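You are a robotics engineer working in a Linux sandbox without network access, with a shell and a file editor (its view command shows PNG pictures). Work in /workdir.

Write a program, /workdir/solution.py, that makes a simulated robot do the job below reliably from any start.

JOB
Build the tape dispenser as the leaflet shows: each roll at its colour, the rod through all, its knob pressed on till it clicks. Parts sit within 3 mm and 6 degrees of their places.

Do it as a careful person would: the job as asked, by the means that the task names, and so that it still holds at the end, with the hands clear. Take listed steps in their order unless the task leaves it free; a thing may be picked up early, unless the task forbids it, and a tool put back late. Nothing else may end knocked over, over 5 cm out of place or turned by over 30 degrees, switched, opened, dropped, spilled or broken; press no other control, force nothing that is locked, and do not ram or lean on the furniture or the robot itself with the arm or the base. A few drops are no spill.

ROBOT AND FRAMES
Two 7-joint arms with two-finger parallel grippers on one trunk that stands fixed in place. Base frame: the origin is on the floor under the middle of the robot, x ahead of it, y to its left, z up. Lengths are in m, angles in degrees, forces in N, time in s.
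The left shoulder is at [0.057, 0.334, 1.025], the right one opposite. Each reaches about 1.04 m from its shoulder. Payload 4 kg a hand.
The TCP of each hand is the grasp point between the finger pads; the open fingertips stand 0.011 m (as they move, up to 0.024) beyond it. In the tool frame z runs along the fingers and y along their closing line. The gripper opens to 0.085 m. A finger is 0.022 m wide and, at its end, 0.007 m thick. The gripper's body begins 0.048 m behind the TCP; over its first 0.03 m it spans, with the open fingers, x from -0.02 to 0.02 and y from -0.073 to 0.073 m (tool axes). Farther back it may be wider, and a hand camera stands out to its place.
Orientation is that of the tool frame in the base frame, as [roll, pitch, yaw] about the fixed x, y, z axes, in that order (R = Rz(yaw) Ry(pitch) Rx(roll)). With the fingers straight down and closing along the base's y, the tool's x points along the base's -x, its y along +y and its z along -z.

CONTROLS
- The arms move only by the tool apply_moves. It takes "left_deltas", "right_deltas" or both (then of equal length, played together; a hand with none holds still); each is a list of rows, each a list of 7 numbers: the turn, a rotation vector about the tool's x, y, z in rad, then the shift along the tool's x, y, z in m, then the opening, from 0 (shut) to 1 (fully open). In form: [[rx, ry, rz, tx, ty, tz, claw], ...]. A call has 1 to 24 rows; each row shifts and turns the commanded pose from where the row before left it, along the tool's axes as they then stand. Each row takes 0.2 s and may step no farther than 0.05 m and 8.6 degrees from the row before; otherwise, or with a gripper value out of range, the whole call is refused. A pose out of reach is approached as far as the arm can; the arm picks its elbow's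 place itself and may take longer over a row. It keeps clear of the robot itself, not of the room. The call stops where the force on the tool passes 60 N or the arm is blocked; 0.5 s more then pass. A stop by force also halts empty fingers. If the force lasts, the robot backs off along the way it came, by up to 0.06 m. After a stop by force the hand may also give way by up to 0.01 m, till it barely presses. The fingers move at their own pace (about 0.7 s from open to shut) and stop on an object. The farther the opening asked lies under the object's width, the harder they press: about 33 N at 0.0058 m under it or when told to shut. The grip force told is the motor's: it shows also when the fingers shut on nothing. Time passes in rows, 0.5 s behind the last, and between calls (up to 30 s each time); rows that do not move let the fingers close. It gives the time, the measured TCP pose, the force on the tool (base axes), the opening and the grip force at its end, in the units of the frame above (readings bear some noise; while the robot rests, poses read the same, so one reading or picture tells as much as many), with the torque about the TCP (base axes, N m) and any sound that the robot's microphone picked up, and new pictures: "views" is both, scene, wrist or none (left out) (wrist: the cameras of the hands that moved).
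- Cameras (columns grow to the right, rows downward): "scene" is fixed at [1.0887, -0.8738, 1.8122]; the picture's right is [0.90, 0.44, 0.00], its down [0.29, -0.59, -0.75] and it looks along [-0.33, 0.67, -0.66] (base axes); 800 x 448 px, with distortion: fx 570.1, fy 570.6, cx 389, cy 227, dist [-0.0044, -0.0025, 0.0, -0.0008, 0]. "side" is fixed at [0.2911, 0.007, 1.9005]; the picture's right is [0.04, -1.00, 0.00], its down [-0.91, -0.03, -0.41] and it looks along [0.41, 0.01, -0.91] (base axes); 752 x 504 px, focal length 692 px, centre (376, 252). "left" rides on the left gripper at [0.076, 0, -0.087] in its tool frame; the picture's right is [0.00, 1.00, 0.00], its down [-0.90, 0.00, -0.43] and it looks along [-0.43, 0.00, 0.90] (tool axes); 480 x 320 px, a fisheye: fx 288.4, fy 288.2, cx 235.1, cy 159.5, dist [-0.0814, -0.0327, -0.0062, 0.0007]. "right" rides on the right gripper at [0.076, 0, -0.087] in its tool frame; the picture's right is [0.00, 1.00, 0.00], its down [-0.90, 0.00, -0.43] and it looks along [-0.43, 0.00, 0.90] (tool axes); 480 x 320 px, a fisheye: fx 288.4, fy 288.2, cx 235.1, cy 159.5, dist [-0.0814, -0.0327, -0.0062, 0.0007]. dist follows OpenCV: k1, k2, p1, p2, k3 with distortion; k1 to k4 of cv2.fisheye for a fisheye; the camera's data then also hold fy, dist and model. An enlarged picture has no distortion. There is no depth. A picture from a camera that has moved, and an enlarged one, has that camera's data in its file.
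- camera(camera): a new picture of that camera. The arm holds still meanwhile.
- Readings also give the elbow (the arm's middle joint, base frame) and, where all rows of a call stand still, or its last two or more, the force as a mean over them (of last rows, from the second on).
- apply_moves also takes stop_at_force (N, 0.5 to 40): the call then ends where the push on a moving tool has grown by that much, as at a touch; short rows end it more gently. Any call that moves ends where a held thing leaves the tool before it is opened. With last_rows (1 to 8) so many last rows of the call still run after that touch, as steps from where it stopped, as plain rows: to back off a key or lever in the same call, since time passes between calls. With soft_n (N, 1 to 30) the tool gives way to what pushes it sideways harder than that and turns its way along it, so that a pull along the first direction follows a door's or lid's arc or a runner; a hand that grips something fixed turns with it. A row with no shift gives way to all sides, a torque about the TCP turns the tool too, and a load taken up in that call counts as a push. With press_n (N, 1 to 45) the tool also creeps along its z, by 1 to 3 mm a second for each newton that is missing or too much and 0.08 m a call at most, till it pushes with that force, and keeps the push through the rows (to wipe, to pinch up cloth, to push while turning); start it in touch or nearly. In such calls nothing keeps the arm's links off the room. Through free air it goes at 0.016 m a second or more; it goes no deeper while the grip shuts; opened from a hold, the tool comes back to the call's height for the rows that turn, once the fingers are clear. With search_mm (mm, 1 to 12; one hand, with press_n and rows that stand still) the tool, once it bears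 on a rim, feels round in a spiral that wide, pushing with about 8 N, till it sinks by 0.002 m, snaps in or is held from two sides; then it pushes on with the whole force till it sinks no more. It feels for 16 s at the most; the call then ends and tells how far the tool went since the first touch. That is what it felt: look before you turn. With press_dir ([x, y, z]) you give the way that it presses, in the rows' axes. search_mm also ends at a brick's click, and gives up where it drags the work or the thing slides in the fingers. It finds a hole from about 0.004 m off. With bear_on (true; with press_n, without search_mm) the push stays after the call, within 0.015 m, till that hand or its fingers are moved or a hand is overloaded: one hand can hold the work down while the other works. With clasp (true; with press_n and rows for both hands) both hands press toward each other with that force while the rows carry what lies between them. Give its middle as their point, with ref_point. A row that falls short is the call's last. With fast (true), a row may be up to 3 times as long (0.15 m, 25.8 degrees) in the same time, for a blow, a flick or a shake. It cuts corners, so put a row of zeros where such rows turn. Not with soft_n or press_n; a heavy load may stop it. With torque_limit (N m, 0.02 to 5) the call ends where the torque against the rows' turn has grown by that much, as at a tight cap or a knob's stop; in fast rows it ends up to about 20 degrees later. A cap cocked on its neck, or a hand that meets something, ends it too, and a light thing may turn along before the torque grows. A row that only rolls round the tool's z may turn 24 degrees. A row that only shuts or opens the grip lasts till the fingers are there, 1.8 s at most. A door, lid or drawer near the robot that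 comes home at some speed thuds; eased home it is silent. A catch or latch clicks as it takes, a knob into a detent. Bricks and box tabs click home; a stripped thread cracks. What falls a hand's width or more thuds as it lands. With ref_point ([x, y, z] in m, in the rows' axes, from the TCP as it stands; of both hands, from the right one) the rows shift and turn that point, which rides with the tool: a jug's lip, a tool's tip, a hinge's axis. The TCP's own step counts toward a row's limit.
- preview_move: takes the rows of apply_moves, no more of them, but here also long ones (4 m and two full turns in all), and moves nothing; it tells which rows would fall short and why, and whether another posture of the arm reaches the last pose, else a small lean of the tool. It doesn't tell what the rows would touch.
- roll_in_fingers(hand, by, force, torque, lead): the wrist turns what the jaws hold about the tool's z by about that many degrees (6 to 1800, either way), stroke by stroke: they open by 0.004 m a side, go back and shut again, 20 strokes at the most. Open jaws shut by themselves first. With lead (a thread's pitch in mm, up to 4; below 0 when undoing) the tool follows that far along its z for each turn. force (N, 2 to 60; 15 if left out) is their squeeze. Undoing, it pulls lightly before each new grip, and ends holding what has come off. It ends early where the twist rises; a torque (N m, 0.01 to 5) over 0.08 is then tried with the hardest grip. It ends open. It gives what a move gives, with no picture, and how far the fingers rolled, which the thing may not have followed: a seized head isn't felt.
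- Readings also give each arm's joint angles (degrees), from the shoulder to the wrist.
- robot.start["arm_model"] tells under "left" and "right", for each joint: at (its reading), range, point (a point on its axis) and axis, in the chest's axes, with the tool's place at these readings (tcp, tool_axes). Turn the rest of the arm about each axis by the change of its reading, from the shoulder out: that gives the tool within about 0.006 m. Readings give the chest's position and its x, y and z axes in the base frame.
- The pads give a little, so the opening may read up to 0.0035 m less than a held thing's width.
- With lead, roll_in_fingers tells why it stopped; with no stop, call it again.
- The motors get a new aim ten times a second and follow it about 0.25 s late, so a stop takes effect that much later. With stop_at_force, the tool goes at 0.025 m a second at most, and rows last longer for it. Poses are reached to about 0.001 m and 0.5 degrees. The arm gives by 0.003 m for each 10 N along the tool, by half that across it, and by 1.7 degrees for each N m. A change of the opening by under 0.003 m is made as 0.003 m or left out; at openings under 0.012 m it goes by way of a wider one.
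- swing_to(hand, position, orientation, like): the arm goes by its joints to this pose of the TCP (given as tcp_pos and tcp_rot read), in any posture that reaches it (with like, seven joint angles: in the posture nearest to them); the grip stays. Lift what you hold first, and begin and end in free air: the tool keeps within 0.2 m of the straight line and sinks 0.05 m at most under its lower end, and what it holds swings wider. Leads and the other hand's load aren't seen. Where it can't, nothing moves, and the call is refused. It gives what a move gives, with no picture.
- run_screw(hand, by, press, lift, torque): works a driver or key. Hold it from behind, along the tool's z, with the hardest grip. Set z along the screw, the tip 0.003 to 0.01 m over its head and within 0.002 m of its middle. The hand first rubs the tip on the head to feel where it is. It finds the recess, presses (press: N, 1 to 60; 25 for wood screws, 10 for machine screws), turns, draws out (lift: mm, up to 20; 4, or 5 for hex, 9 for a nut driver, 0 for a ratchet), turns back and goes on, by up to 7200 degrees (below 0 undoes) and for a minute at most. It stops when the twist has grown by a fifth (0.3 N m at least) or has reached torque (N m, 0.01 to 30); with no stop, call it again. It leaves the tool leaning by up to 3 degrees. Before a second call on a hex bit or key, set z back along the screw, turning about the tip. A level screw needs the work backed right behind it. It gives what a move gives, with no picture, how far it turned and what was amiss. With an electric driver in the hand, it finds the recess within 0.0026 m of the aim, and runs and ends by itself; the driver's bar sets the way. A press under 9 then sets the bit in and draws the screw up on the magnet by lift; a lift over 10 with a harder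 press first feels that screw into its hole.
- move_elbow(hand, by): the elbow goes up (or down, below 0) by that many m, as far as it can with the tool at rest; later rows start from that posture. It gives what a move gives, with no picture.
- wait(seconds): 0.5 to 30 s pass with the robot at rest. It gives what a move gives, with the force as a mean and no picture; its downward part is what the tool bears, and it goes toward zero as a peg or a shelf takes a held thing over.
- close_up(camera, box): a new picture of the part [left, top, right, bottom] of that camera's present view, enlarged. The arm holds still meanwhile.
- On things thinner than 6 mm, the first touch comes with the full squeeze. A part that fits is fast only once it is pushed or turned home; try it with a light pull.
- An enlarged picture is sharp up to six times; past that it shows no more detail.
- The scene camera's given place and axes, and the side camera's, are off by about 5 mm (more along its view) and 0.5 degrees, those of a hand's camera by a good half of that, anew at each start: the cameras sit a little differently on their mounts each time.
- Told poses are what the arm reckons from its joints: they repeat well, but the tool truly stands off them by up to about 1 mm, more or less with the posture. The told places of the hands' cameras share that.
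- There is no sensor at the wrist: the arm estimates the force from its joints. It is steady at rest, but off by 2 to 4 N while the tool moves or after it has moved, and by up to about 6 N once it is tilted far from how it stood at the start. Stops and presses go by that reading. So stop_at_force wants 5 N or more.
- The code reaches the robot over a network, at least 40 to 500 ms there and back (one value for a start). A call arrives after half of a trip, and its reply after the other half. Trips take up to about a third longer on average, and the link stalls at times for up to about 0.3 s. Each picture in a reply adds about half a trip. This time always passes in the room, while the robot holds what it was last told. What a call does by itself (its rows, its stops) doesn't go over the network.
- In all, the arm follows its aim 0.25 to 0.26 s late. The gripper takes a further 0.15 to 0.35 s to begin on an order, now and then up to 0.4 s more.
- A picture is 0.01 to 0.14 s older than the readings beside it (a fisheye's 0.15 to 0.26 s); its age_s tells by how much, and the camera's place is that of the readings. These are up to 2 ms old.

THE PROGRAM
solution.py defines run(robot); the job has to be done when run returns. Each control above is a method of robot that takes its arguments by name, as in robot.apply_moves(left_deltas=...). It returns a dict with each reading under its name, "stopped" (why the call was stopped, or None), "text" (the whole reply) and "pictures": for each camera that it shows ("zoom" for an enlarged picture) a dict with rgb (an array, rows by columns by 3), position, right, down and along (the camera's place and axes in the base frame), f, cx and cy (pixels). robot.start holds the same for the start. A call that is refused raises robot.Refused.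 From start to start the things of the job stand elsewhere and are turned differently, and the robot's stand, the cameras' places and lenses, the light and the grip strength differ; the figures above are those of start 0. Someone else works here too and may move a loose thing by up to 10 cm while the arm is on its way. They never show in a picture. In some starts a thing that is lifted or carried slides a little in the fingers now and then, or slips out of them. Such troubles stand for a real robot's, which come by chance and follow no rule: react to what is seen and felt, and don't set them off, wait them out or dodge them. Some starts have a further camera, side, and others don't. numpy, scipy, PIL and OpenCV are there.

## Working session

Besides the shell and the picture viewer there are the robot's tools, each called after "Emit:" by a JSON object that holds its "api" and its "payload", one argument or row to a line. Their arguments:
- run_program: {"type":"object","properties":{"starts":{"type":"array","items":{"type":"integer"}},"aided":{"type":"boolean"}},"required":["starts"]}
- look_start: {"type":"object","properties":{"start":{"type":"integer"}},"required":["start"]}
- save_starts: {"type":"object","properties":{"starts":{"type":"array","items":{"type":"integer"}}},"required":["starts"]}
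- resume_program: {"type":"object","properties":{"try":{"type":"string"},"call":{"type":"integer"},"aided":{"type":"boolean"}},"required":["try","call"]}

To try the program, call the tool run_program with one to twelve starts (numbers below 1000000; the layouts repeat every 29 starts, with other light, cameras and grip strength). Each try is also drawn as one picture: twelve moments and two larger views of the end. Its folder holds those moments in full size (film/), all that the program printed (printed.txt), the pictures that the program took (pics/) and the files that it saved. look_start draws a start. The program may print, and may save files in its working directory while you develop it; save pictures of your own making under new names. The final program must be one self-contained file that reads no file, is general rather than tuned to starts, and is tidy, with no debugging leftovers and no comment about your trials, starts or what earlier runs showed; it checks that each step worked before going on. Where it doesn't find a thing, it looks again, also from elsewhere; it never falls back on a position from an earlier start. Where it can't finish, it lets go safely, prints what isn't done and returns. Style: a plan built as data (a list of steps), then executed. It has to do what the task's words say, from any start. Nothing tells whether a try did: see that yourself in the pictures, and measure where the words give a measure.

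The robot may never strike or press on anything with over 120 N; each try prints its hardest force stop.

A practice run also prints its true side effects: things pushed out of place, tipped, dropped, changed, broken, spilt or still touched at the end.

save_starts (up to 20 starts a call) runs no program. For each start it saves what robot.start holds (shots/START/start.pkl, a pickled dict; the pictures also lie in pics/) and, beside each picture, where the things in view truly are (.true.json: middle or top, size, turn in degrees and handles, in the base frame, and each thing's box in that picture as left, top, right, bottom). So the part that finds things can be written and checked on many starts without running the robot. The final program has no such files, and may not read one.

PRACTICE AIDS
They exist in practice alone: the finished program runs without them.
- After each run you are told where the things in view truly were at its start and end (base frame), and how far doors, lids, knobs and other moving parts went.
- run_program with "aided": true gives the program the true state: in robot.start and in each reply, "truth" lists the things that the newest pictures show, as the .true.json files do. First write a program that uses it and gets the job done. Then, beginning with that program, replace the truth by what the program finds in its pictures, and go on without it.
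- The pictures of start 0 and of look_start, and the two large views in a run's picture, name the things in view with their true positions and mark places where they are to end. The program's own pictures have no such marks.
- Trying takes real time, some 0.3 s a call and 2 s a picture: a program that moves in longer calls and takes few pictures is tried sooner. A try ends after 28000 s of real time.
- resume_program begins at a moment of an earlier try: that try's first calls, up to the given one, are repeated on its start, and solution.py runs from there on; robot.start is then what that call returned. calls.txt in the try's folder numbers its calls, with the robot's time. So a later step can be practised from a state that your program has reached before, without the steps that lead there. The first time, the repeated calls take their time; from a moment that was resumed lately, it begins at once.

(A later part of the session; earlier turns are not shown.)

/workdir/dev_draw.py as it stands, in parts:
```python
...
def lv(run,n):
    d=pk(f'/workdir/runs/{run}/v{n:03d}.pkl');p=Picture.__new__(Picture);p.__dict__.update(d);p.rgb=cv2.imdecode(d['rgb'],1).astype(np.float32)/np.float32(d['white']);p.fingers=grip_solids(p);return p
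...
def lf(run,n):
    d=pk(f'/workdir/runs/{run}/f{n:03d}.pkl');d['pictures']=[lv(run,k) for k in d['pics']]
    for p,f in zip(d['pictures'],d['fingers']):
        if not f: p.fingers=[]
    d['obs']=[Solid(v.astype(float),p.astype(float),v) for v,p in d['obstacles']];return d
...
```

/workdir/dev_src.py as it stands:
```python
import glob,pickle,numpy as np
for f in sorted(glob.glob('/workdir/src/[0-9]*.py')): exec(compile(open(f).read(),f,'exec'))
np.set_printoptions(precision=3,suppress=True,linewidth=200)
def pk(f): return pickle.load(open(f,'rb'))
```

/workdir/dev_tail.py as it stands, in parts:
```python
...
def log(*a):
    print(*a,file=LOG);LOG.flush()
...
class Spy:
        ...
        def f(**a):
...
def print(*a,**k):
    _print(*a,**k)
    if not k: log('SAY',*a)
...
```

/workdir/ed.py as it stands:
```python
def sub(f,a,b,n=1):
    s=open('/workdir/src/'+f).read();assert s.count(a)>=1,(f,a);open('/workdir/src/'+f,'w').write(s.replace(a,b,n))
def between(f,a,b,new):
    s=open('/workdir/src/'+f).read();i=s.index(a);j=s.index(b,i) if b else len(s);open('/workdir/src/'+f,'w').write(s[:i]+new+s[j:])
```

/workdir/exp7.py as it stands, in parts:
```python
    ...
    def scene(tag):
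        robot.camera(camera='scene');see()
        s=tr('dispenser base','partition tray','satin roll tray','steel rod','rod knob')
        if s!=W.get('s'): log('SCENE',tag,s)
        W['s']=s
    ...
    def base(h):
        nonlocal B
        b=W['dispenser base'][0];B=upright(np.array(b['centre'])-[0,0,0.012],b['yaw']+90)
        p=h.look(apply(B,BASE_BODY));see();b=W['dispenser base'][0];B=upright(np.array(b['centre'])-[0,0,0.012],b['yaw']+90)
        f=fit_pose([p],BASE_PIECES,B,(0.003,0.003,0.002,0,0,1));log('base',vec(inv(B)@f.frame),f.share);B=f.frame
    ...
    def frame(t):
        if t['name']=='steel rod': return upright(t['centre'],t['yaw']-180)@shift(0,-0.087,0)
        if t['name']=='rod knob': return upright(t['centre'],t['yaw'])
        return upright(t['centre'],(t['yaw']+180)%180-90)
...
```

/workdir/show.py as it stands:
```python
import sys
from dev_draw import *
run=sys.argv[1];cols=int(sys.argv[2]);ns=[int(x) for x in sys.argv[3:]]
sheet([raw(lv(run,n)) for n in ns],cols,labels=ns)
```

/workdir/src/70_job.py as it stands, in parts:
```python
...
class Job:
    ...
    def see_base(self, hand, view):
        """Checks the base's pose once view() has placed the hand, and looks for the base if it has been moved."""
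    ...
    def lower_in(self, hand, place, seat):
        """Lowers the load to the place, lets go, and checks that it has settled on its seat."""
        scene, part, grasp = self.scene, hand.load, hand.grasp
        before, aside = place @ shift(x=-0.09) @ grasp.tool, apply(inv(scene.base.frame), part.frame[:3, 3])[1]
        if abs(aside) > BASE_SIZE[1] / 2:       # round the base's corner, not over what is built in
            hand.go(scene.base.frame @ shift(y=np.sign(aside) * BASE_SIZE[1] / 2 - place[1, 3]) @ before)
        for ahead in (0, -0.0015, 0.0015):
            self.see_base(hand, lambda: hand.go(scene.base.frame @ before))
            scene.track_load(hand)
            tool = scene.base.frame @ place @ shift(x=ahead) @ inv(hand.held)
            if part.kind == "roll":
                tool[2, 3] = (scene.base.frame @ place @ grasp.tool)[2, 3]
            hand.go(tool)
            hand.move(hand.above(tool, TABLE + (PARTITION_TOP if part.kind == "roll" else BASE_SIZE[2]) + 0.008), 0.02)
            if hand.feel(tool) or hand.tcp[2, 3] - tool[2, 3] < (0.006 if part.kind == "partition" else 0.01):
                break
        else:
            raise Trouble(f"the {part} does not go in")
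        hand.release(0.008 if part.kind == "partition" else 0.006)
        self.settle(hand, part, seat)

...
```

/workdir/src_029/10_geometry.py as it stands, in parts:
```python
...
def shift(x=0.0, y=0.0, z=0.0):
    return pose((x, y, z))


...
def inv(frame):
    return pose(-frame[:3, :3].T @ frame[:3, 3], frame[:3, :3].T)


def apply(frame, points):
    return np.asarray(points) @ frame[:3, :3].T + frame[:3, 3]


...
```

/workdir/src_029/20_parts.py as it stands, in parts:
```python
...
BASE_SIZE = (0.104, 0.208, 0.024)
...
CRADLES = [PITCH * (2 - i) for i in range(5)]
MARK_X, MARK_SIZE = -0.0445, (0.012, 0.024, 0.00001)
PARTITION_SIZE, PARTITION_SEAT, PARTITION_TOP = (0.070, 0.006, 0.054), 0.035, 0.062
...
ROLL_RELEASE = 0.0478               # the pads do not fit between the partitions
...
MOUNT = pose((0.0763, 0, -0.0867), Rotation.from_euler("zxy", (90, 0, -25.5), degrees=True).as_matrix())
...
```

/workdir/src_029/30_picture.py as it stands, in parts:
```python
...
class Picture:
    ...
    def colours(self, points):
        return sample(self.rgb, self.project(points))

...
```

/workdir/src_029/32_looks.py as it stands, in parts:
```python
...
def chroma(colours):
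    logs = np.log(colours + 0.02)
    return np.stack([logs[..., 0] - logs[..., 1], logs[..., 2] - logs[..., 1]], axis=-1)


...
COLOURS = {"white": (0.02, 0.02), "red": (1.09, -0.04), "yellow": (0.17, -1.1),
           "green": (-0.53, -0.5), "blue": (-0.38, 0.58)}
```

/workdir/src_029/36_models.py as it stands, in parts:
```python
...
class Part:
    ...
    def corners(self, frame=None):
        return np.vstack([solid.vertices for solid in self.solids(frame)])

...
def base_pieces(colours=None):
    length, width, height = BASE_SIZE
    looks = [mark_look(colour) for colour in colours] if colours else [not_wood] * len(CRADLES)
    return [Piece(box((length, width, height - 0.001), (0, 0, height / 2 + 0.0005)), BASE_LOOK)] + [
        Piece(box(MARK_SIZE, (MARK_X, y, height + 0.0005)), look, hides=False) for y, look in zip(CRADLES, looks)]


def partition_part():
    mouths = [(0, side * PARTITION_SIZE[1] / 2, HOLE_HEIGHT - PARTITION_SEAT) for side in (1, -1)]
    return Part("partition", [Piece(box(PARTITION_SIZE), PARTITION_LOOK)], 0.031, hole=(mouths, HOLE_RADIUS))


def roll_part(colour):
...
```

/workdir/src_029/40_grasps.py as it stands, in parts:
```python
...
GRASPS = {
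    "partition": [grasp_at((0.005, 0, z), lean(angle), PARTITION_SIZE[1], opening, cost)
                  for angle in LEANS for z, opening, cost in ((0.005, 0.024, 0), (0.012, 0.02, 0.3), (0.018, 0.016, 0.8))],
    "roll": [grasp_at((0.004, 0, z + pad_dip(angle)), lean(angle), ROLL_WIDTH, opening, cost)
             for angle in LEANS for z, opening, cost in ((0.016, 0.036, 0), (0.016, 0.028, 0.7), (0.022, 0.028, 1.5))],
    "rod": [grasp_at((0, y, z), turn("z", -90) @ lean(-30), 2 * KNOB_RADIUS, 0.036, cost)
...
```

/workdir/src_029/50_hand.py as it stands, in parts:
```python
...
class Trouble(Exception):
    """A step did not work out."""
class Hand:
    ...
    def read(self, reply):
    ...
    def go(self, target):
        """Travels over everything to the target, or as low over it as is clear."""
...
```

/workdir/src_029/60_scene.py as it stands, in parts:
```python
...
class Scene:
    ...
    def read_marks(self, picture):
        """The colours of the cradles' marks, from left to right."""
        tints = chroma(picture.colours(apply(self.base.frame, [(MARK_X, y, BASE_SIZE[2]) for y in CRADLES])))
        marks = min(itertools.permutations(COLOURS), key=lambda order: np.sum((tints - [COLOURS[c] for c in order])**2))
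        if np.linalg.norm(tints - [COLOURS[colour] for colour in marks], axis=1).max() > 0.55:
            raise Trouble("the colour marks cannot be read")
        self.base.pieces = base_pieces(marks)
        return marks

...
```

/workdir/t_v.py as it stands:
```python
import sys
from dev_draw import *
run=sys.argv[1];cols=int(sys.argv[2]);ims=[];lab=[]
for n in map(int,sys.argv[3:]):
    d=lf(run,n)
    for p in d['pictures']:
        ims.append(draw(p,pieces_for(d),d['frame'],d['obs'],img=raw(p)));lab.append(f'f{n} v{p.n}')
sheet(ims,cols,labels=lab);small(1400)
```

View /workdir/tmp/a.png

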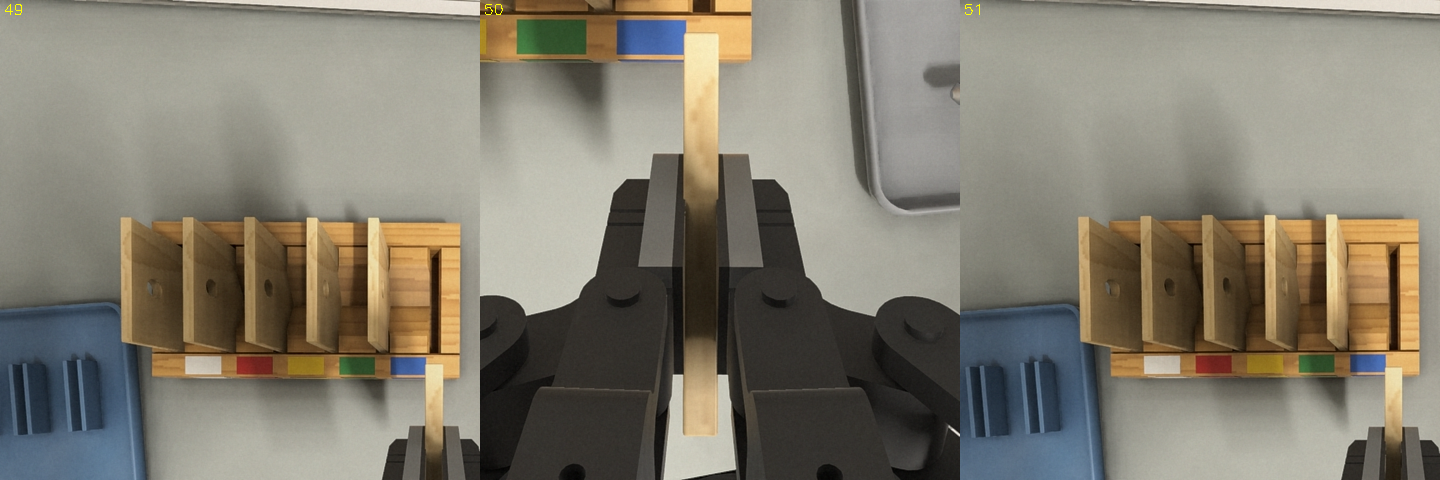

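```bash
cd /workdir && awk '/#194 t308/,/#222 t353/' runs/030_start46/log.txt | cut -c1-150; echo ...; awk '/STEP.*roll onto mark 1/{exit} {a[NR]=$0} END{for(i=NR-22;i<NR;i++)print a[i]}' runs/030_start46/log.txt | cut -c1-150
```

```text
    #194 t308.6 feel l p [709.8 359.3 797.6] F [2.2, 0.4, 1.1] w 0.024 q [-10  48  -8  91   2  17  10]
  #195 f95 v[62] has_stayed partition 0.99/0.85/151 d [-0.3 -0.   0.4 -0.1 -0.1 -0.2] err [ 0.   1.  -0.1] yaw 0.1 tilt 0
    #196 t310.3 apply l p [709.8 359.3 797.6] F [2.1, 0.3, 1.2] w 0.006 q [-10  48  -8  91   2  17  10]
    #197 t311.9 apply l p [709.8 359.  822.9] F [3.0, 1.1, 1.5] w 0.006 q [-10  45  -8  90   2  20  10]
    #198 t313.9 apply l p [709.6 359.  879.1] F [1.2, -0.6, 2.7] w 0.006 q [-10  40  -8  87   2  28  10]
    #199 t316.5 apply l p [652.3 114.4 879.6] F [2.6, 1.0, 3.0] w 0.006 q [ 26  38   5  91   5  27 -16]
    #200 t318.7 apply l p [618.6 -73.6 879.7] F [0.8, -0.4, 1.4] w 0.006 q [ 48  46  12  75   6  38 -35]
  #201 f96 v[63] track_base base 0.89/0.80/328 d [ 0.6  0.1 -0.2  0.   0.   0.4] err [0.4 0.8 0.1] yaw 0.1 tilt 0
  #202 f97 v[64] track_load partition 0.86/0.05/79 d [-0.9 -0.   0.9  0.   4.  -0. ] err [0.1 0.5 0.2] yaw -0.1 tilt 1
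  #202 f98 v[64] track_load partition 0.86/0.80/88 d [ 0.1 -0.   5.  -0.   8.6 -0.1] err [1.1 0.4 4.4] yaw -0.2 tilt 1
  #202 f99 v[64] track_load partition 0.80/0.01/74 d [ 0.6 -0.   8.3  0.   4.2 -0. ] err [ 1.5  0.3 -0.4] yaw -0.1 tilt 1
  #202 f100 v[64] track_load partition 0.87/0.81/88 d [ 0.1 -0.  13.  -0.   8.6 -0.1] err [1.1 0.4 4.3] yaw -0.2 tilt 1
  #202 f101 v[64] track_load partition 0.80/0.04/73 d [ 1.1 -0.1 16.   0.   4.  -0. ] err [ 2.   0.2 -0.7] yaw -0.1 tilt 1
  #202 f102 v[64] track_load partition 0.81/0.04/65 d [ 2.5 -0.1 15.3  0.   3.6 -0.1] err [ 3.4 -0.1 -1.4] yaw -0.1 tilt 1
    #203 t321.4 apply l p [705.3 -89.  873.6] F [0.0, 0.7, 3.0] w 0.006 q [ 46  53  15  65   7  33 -35]
    #204 t323.2 apply l p [705.  -89.1 820. ] F [2.9, 0.4, 2.4] w 0.006 q [ 47  58  16  67   7  27 -38]
    #205 t324.7 feel l p [705.3 -89.5 811.5] F [1.6, 1.0, 3.9] w 0.006 q [ 47  58  17  67   7  26 -38] stopped in row 4 (left hand): the force on the 
    #206 t326.5 apply l p [705.6 -89.9 873.2] F [2.5, 0.2, 2.1] w 0.006 q [ 47  54  16  64   7  34 -36]
    #207 t328.4 apply l p [619.8 -74.  879.7] F [2.9, 1.5, 1.6] w 0.006 q [ 48  46  12  74   5  39 -34]
  #208 f103 v[65] track_base base 0.90/0.84/330 d [ 0.6 -0.3  0.2  0.   0.   0.2] err [1.  0.4 0.3] yaw 0.3 tilt 0
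  #209 f104 v[66] track_load partition 0.87/0.20/77 d [-0.9 -0.  -0.2  0.   0.9 -0. ] err [ 0.1  0.2 -0.9] yaw -0.0 tilt 1
  #209 f105 v[66] track_load partition 0.80/0.72/82 d [ 0.4 -0.   5.2 -0.   8.1 -0.2] err [1.4 0.  4.5] yaw -0.1 tilt 1
  #209 f106 v[66] track_load partition 0.88/0.20/79 d [-1.2 -0.   7.5  0.   1.6 -0.1] err [-0.1  0.3 -1.2] yaw -0.0 tilt 1
  #209 f107 v[66] track_load partition 0.82/0.73/84 d [ 0.3 -0.  13.2 -0.   8.3 -0.2] err [1.4 0.  4.5] yaw -0.1 tilt 1
  #209 f108 v[66] track_load partition 0.89/0.21/78 d [-1.5 -0.  15.3  0.   2.2 -0.1] err [-0.3  0.3 -1.4] yaw -0.0 tilt 1
  #209 f109 v[66] track_load partition 0.75/0.04/59 d [ 2.7 -0.  14.9  0.   3.4 -0.1] err [ 3.7 -0.4 -1.8] yaw -0.0 tilt 1
    #210 t331.1 apply l p [703.8 -89.4 873. ] F [0.2, 0.2, 1.0] w 0.006 q [ 46  54  15  65   7  34 -35]
    #211 t332.9 apply l p [704.3 -89.8 820. ] F [1.6, 0.8, 0.6] w 0.006 q [ 47  58  16  66   7  28 -37]
    #212 t334.4 feel l p [704.1 -89.6 811.3] F [0.9, 1.9, 3.9] w 0.006 q [ 47  58  17  67   7  27 -38] stopped in row 4 (left hand): the force on the 
    #213 t336.2 apply l p [704.2 -89.2 873.6] F [2.1, 0.8, -0.1] w 0.006 q [ 46  54  16  64   7  35 -35]
    #214 t338.0 apply l p [620.5 -75.1 879.2] F [1.5, 1.1, 2.5] w 0.006 q [ 48  47  13  74   6  39 -35]
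  #215 f110 v[67] track_base base 0.90/0.83/330 d [ 0.6 -0.6  0.2  0.   0.   0.3] err [0.5 0.7 0.5] yaw -0.4 tilt 0
  #216 f111 v[68] track_load partition 0.86/0.20/77 d [-0.9 -0.  -0.1  0.   0.9 -0.1] err [-0.   0.2 -0.3] yaw 0.2 tilt 1
  #216 f112 v[68] track_load partition 0.79/0.70/81 d [ 0.4 -0.   5.2 -0.   7.6 -0.1] err [ 1.3 -0.   5. ] yaw 0.1 tilt 1
  #216 f113 v[68] track_load partition 0.86/0.20/77 d [-1.  -0.   7.7 -0.   1.3 -0.1] err [-0.2  0.2 -0.5] yaw 0.2 tilt 1
  #216 f114 v[68] track_load partition 0.81/0.72/83 d [ 0.3  0.  13.1 -0.   8.1 -0.2] err [1.1 0.  5. ] yaw 0.1 tilt 1
  #216 f115 v[68] track_load partition 0.87/0.21/78 d [-1.2  0.  15.5 -0.   1.8 -0.1] err [-0.4  0.3 -0.6] yaw 0.2 tilt 1
  #216 f116 v[68] track_load partition 0.75/0.05/58 d [ 2.9  0.  15.5 -0.   2.5 -0.1] err [ 3.7 -0.4 -0.7] yaw 0.2 tilt 1
    #217 t340.7 apply l p [707.8 -90.3 873.5] F [2.3, 1.8, 1.6] w 0.006 q [ 46  54  15  63   7  35 -35]
    #218 t342.5 apply l p [708.8 -90.7 819.8] F [2.5, 1.2, 0.3] w 0.006 q [ 46  58  16  65   6  29 -37]
    #219 t343.9 feel l p [708.  -91.  811.9] F [1.7, 1.5, 1.8] w 0.006 q [ 46  59  16  65   6  28 -37] stopped in row 4 (left hand): the force on the 
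SAY partition into slot 6: the partition does not go in
  state 2
    #220 t345.7 apply l p [708.6 -91.3 873.7] F [2.6, 0.6, 2.7] w 0.006 q [ 46  54  16  62   7  36 -35]
    #221 t349.3 apply l p [710.1 359.4 879.8] F [0.9, 1.1, 2.6] w 0.006 q [-11  40 -10  87   4  28   9]
    #222 t353.4 feel l p [709.6 359.6 798. ] F [1.3, 0.4, 3.9] w 0.006 q [-10  48  -8  91   4  17   9]
...
    #470 t765.8 feel l p [717.  358.3 796.8] F [1.6, 1.1, 3.2] w 0.024 q [ -5  47   0  95 -40  10  50]
  #471 f269 v[146] has_stayed partition 0.94/0.81/147 d [-0.3  0.2 -0.  -0.1  0.3  0. ] err [-0.2  0.9 -0.3] yaw 0.1 tilt 0
    #472 t767.5 apply l p [717.1 358.3 797.8] F [2.8, 1.1, 4.4] w 0.006 q [ -6  47   0  95 -40  10  51]
    #473 t769.1 apply l p [717.5 357.4 822.5] F [1.9, 0.0, 4.4] w 0.006 q [ -4  44   3  94 -39  14  48]
    #474 t770.9 apply l p [718.1 358.4 878.3] F [-0.5, -0.1, 1.7] w 0.006 q [  1  39  10  92 -36  22  43]
    #475 t773.5 apply l p [658.9 102.8 878.2] F [2.6, -0.3, 3.2] w 0.006 q [ 47  41  35  95 -32  23   7]
    #476 t775.7 apply l p [641.  -87.9 877.8] F [2.2, -0.3, 2.2] w 0.006 q [ 66  55  47  73 -30  39 -18]
  #477 f270 v[147] track_base base 0.91/0.86/353 d [ 1.  -0.5 -0.2  0.   0.   0.3] err [ 0.8 -0.2  0.2] yaw 0.0 tilt 0
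  #478 f271 v[148] track_load partition 0.76/0.05/55 d [  0.1   0.  -12.7  -0.    0.8  -0.3] err [0.7 0.5 0.8] yaw 0.2 tilt 1
  #478 f272 v[148] track_load partition 0.89/0.82/64 d [  0.2   0.  -13.1  -0.    0.8  -0.3] err [0.8 0.5 0.3] yaw 0.2 tilt 1
  #478 f273 v[148] track_load partition 0.89/0.82/66 d [ 0.2  0.  -5.2 -0.   0.8 -0.3] err [0.7 0.5 0.3] yaw 0.2 tilt 1
  #478 f274 v[148] track_load partition 0.88/0.82/63 d [ 0.1  0.  -5.2 -0.   1.2 -0.3] err [0.6 0.5 0.3] yaw 0.2 tilt 1
  #478 f275 v[148] track_load partition 0.88/0.82/64 d [ 0.1  0.   2.7 -0.   1.5 -0.3] err [0.5 0.5 0.2] yaw 0.2 tilt 1
  #478 f276 v[148] track_load partition 0.89/0.82/65 d [ 0.   0.   2.7 -0.   1.7 -0.3] err [0.5 0.5 0.2] yaw 0.2 tilt 1
    #479 t777.8 apply l p [641.  -87.3 892.1] F [2.1, 1.6, 2.6] w 0.006 q [ 66  54  47  72 -29  41 -18]
    #480 t779.6 apply l p [731.  -95.9 890.6] F [1.7, 0.1, 3.5] w 0.006 q [ 54  62  46  50 -30  51 -21]
    #481 t781.5 apply l p [731.6 -95.9 838. ] F [0.4, -0.6, 3.0] w 0.006 q [ 55  66  46  52 -33  45 -19]
    #482 t783.3 feel l p [730.8 -95.9 814.6] F [0.7, -0.8, 5.0] w 0.006 q [ 55  68  45  54 -33  43 -19]
    #483 t785.4 apply l p [730.7 -95.7 814.3] F [0.7, 0.6, 3.5] w 0.0141 q [ 55  68  45  54 -33  42 -19]
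    #484 t787.0 apply l p [731.1 -95.6 849.5] F [0.9, 0.8, 3.0] w 0.0141 q [ 55  65  46  52 -32  46 -19]
    #485 t788.6 apply l p [731.1 -95.4 850.6] F [1.4, 1.3, 3.9] w 0.0603 q [ 55  65  46  52 -32  46 -19]
  #486 f277 v[149] offset partition 0.86/0.43/127 d [-0.4  0.1  0.5  0.  -0.9  0.1] err [0.9 0.4 0.7] yaw 0.1 tilt 0
```

```bash
cd /workdir && python t_v.py 030_start46 3 104 105 272
```

```text
(no output)
```

View /workdir/tmp/a.png

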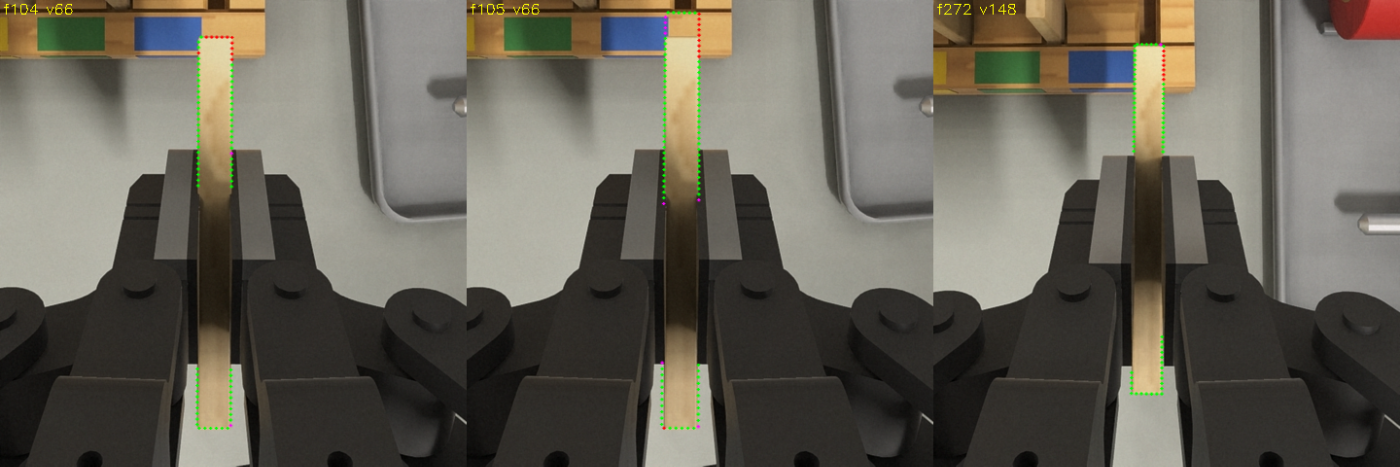

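```bash
cd /workdir && cat > t_marks.py <<'E'
from dev_draw import *
import re,sys
for run in sorted(glob.glob('runs/'+sys.argv[1])):
    run=run[5:];L=open(f'runs/{run}/log.txt').read()
    for v in sorted(set(re.findall(r'v\[(\d+)\] best_fit base',L)),key=int)[:2]:
        p=lv(run,int(v));ts=[t for t in p.truth if t['name']=='dispenser base']
        fs=[lf(run,int(n)) for n in re.findall(r' f(\d+) v\[%s\] best_fit base'%v,L)];F=max(fs,key=lambda f:f['share'])['frame']
        c=p.colours(apply(F,[(MARK_X,y,BASE_SIZE[2]) for y in CRADLES]));t=chroma(c)
        orders=sorted(itertools.permutations(COLOURS),key=lambda o:np.sum((t-[COLOURS[c] for c in o])**2))
        cost=[np.sum((t-[COLOURS[c] for c in o])**2) for o in orders[:2]]
        print(run,v,''.join(c[0] for c in orders[0]),np.round(np.linalg.norm(t-[COLOURS[c] for c in orders[0]],axis=1),2).tolist(),'cost %.2f %.2f'%tuple(cost),'white',np.round(p.white), '' if cost[0]<0.3 else np.round(t,2).tolist())
E
python t_marks.py '0[23]*' | awk '{print}' | sort -t'c' -k2 | cut -c1-230 | tail -22; python show.py 030_start42 3 21 3 6
```

```text
025_start24 18 wrygb [0.01, 0.03, 0.05, 0.08, 0.09] cost 0.02 0.86 white [139. 145. 139.] 
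029_start35 21 wrygb [0.01, 0.02, 0.11, 0.05, 0.09] cost 0.02 0.86 white [146. 143. 130.] 
029_start36 21 wrygb [0.01, 0.06, 0.01, 0.08, 0.08] cost 0.02 0.88 white [119. 121. 113.] 
025_start22 67 wrygb [0.03, 0.06, 0.05, 0.06, 0.11] cost 0.02 0.88 white [121. 125. 117.] 
024_start14 16 wrygb [0.02, 0.07, 0.09, 0.05, 0.08] cost 0.02 0.88 white [136. 136. 120.] 
030_start45 21 wrygb [0.01, 0.04, 0.08, 0.06, 0.06] cost 0.02 0.89 white [141. 143. 129.] 
024_start9 16 wrygb [0.02, 0.05, 0.02, 0.1, 0.05] cost 0.02 0.92 white [135. 137. 132.] 
025_start21 18 wrygb [0.0, 0.04, 0.14, 0.03, 0.04] cost 0.02 0.92 white [136. 135. 130.] 
028_start27 21 wrygb [0.01, 0.03, 0.13, 0.06, 0.07] cost 0.03 0.88 white [153. 149. 137.] 
029_start34 21 wrygb [0.02, 0.04, 0.17, 0.04, 0.05] cost 0.03 0.92 white [155. 161. 154.] 
025_start21 41 wrygb [0.02, 0.05, 0.15, 0.05, 0.04] cost 0.03 0.93 white [136. 135. 130.] 
028_start25 112 wrygb [0.01, 0.09, 0.08, 0.12, 0.1] cost 0.04 0.87 white [118. 116. 103.] 
029_start37 21 wrygb [0.01, 0.03, 0.19, 0.07, 0.07] cost 0.05 0.90 white [151. 152. 142.] 
025_start20 18 wrygb [0.02, 0.05, 0.29, 0.08, 0.08] cost 0.10 0.92 white [160. 162. 156.] 
029_start38 21 wrygb [0.02, 0.03, 0.32, 0.08, 0.08] cost 0.12 0.92 white [168. 166. 156.] 
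030_start40 21 wrygb [0.01, 0.03, 0.33, 0.05, 0.08] cost 0.12 0.95 white [150. 148. 140.] 
030_start46 21 wrygb [0.01, 0.02, 0.47, 0.09, 0.12] cost 0.25 1.03 white [141. 140. 130.] 
030_start42 42 wrygb [0.05, 0.04, 0.55, 0.09, 0.11] cost 0.32 1.05 white [162. 165. 148.] [[-0.0, 0.07000000029802322], [1.059999942779541, -0.019999999552965164], [0.029999999329447746, -0.5699999928474426], [-0.4699999988079071,
030_start42 21 wrygb [0.06, 0.05, 0.56, 0.08, 0.11] cost 0.34 1.07 white [154. 157. 141.] [[0.019999999552965164, 0.07999999821186066], [1.0399999618530273, -0.029999999329447746], [0.019999999552965164, -0.5600000023841858], [-0.
025_start20 23 wrygb [0.02, 0.05, 0.69, 0.08, 0.08] cost 0.49 1.30 white [160. 162. 156.] [[0.009999999776482582, 0.03999999910593033], [1.059999942779541, -0.009999999776482582], [0.1599999964237213, -0.4099999964237213], [-0.5, 
025_start19 46 wrygb [0.02, 0.04, 0.84, 0.07, 0.06] cost 0.71 1.34 white [121. 135. 134.] [[0.03999999910593033, 0.0], [1.100000023841858, -0.009999999776482582], [0.14000000059604645, -0.27000001072883606], [-0.5199999809265137, 
025_start24 23 wrygb [0.01, 0.04, 0.85, 0.08, 0.09] cost 0.73 1.39 white [139. 145. 139.] [[0.029999999329447746, 0.019999999552965164], [1.0800000429153442, -0.07999999821186066], [0.17000000178813934, -0.25], [-0.490000009536743
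```

View /workdir/tmp/a.png

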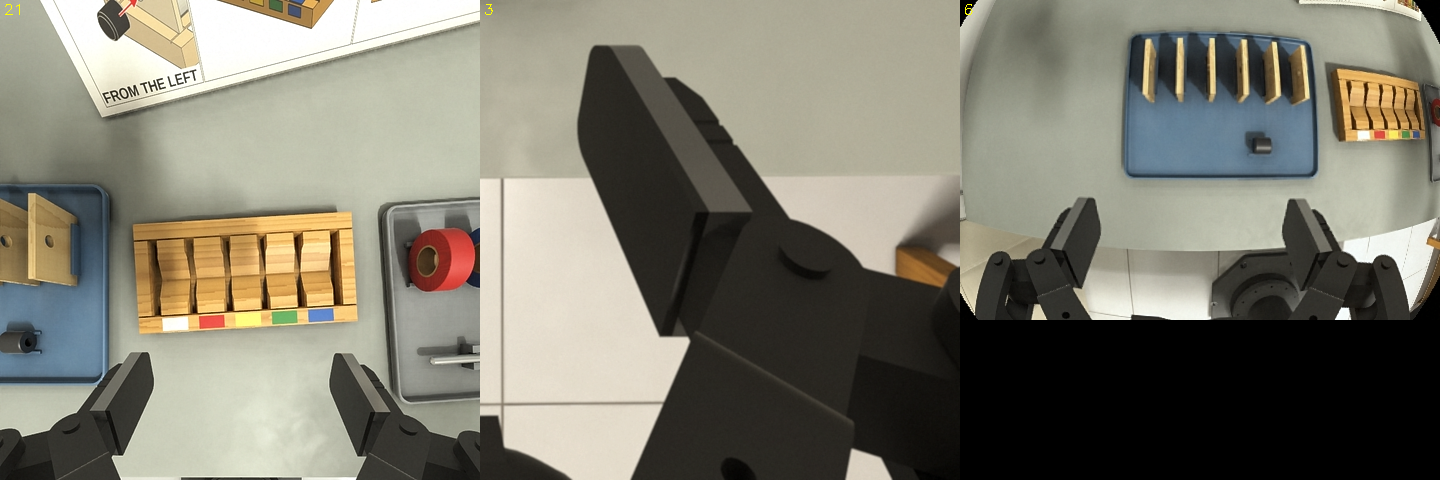

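```bash
cd /workdir && python - <<'E'
from dev_draw import *
for kind,part,z in(('partition',partition_part(),PARTITION_SEAT),('roll',roll_part('red'),ROLL_RELEASE)):
    for g in GRASPS[kind][::3]:
        place=shift(z=z);lift=0.085-part.corners(place)[:,2].min();place=shift(z=lift)@place
        eye=(place@g.tool@MOUNT)[:3,3];s=part.corners(place)-eye
        r=[eye[0]+(s[:,0]*(h-eye[2])/s[:,2]).max()+0.052 for h in(0,0.024)]
        print(kind,round(np.degrees(np.arcsin(g.tool[0,2]))),np.round(r,3).tolist(),round(0.06+0.13*g.tool[0,2],3))
E
grep -h "apply l" runs/030_start4[0-5]/log.txt | head -0; python - <<'E'
import re,glob
from dev_draw import *
import collections
c=collections.Counter()
for f in glob.glob('runs/030_*/log.txt'):
    run=f[5:-8];seen=set()
    for v,k in re.findall(r'v\[(\d+)\] track_load (partition|roll)',open(f).read()):
        if v in seen: continue
        seen.add(v);t=pk(f'runs/{run}/v{int(v):03d}.pkl')['tcp'];c[k,round(np.degrees(np.arccos(-t[2,2]))/5)*5]+=1
print(sorted(c.items()))
E
```

```text
partition 20 [0.085, 0.086] 0.104
partition 25 [0.097, 0.095] 0.115
partition 30 [0.111, 0.107] 0.125
partition 35 [0.126, 0.119] 0.135
partition 40 [0.14, 0.131] 0.144
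partition 45 [0.156, 0.144] 0.152
partition 50 [0.172, 0.158] 0.16
partition 55 [0.19, 0.172] 0.166
roll 20 [0.073, 0.074] 0.104
roll 25 [0.081, 0.081] 0.115
roll 30 [0.09, 0.088] 0.125
roll 35 [0.099, 0.095] 0.135
roll 40 [0.108, 0.102] 0.144
roll 45 [0.118, 0.11] 0.152
roll 50 [0.129, 0.119] 0.16
roll 55 [0.14, 0.128] 0.166
[(('partition', 20), 58), (('partition', 25), 24), (('partition', 30), 1), (('roll', 20), 12), (('roll', 25), 14), (('roll', 30), 13), (('roll', 35), 4), (('roll', 40), 3), (('roll', 45), 4)]
```

```bash
cd /workdir && python - <<'E'
from ed import *
sub('70_job.py','''        before, aside = place @ shift(x=-0.09) @ grasp.tool, apply(inv(scene.base.frame), part.frame[:3, 3])[1]
        if abs(aside) > BASE_SIZE[1] / 2:       # round the base's corner, not over what is built in
            hand.go(scene.base.frame @ shift(y=np.sign(aside) * BASE_SIZE[1] / 2 - place[1, 3]) @ before)
        for ahead in (0, -0.0015, 0.0015):
            self.see_base(hand, lambda: hand.go(scene.base.frame @ before))
''','''        aside, end = apply(inv(scene.base.frame), part.frame[:3, 3])[1], BASE_SIZE[1] / 2
        if abs(aside) > end:        # round the base's corner, not over what is built in
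            hand.go(scene.base.frame @ shift(-0.09, np.sign(aside) * end - place[1, 3]) @ place @ grasp.tool)
        for back, ahead in ((0.115, 0), (0.13, -0.0015), (0.145, 0.0015)):     # so far back, the load shows against the table
            self.see_base(hand, lambda: hand.go(scene.base.frame @ shift(x=-back) @ place @ grasp.tool))
''')
between('60_scene.py','        marks = min(itertools.permutations','        self.base.pieces = base_pieces(marks)','''        orders = sorted((np.sum((tints - [COLOURS[colour] for colour in order])**2), order)
                        for order in itertools.permutations(COLOURS))
        (least, marks), (next_least, _) = orders[:2]
        if next_least - least < 0.2:
            raise Trouble("the colour marks cannot be read")
''')
E
grep -n "def shift" -A3 src/10_geometry.py; ./mk.sh
```

```text
13:def shift(x=0.0, y=0.0, z=0.0):
14-    return pose((x, y, z))
15-
16-
1789 solution.py
```

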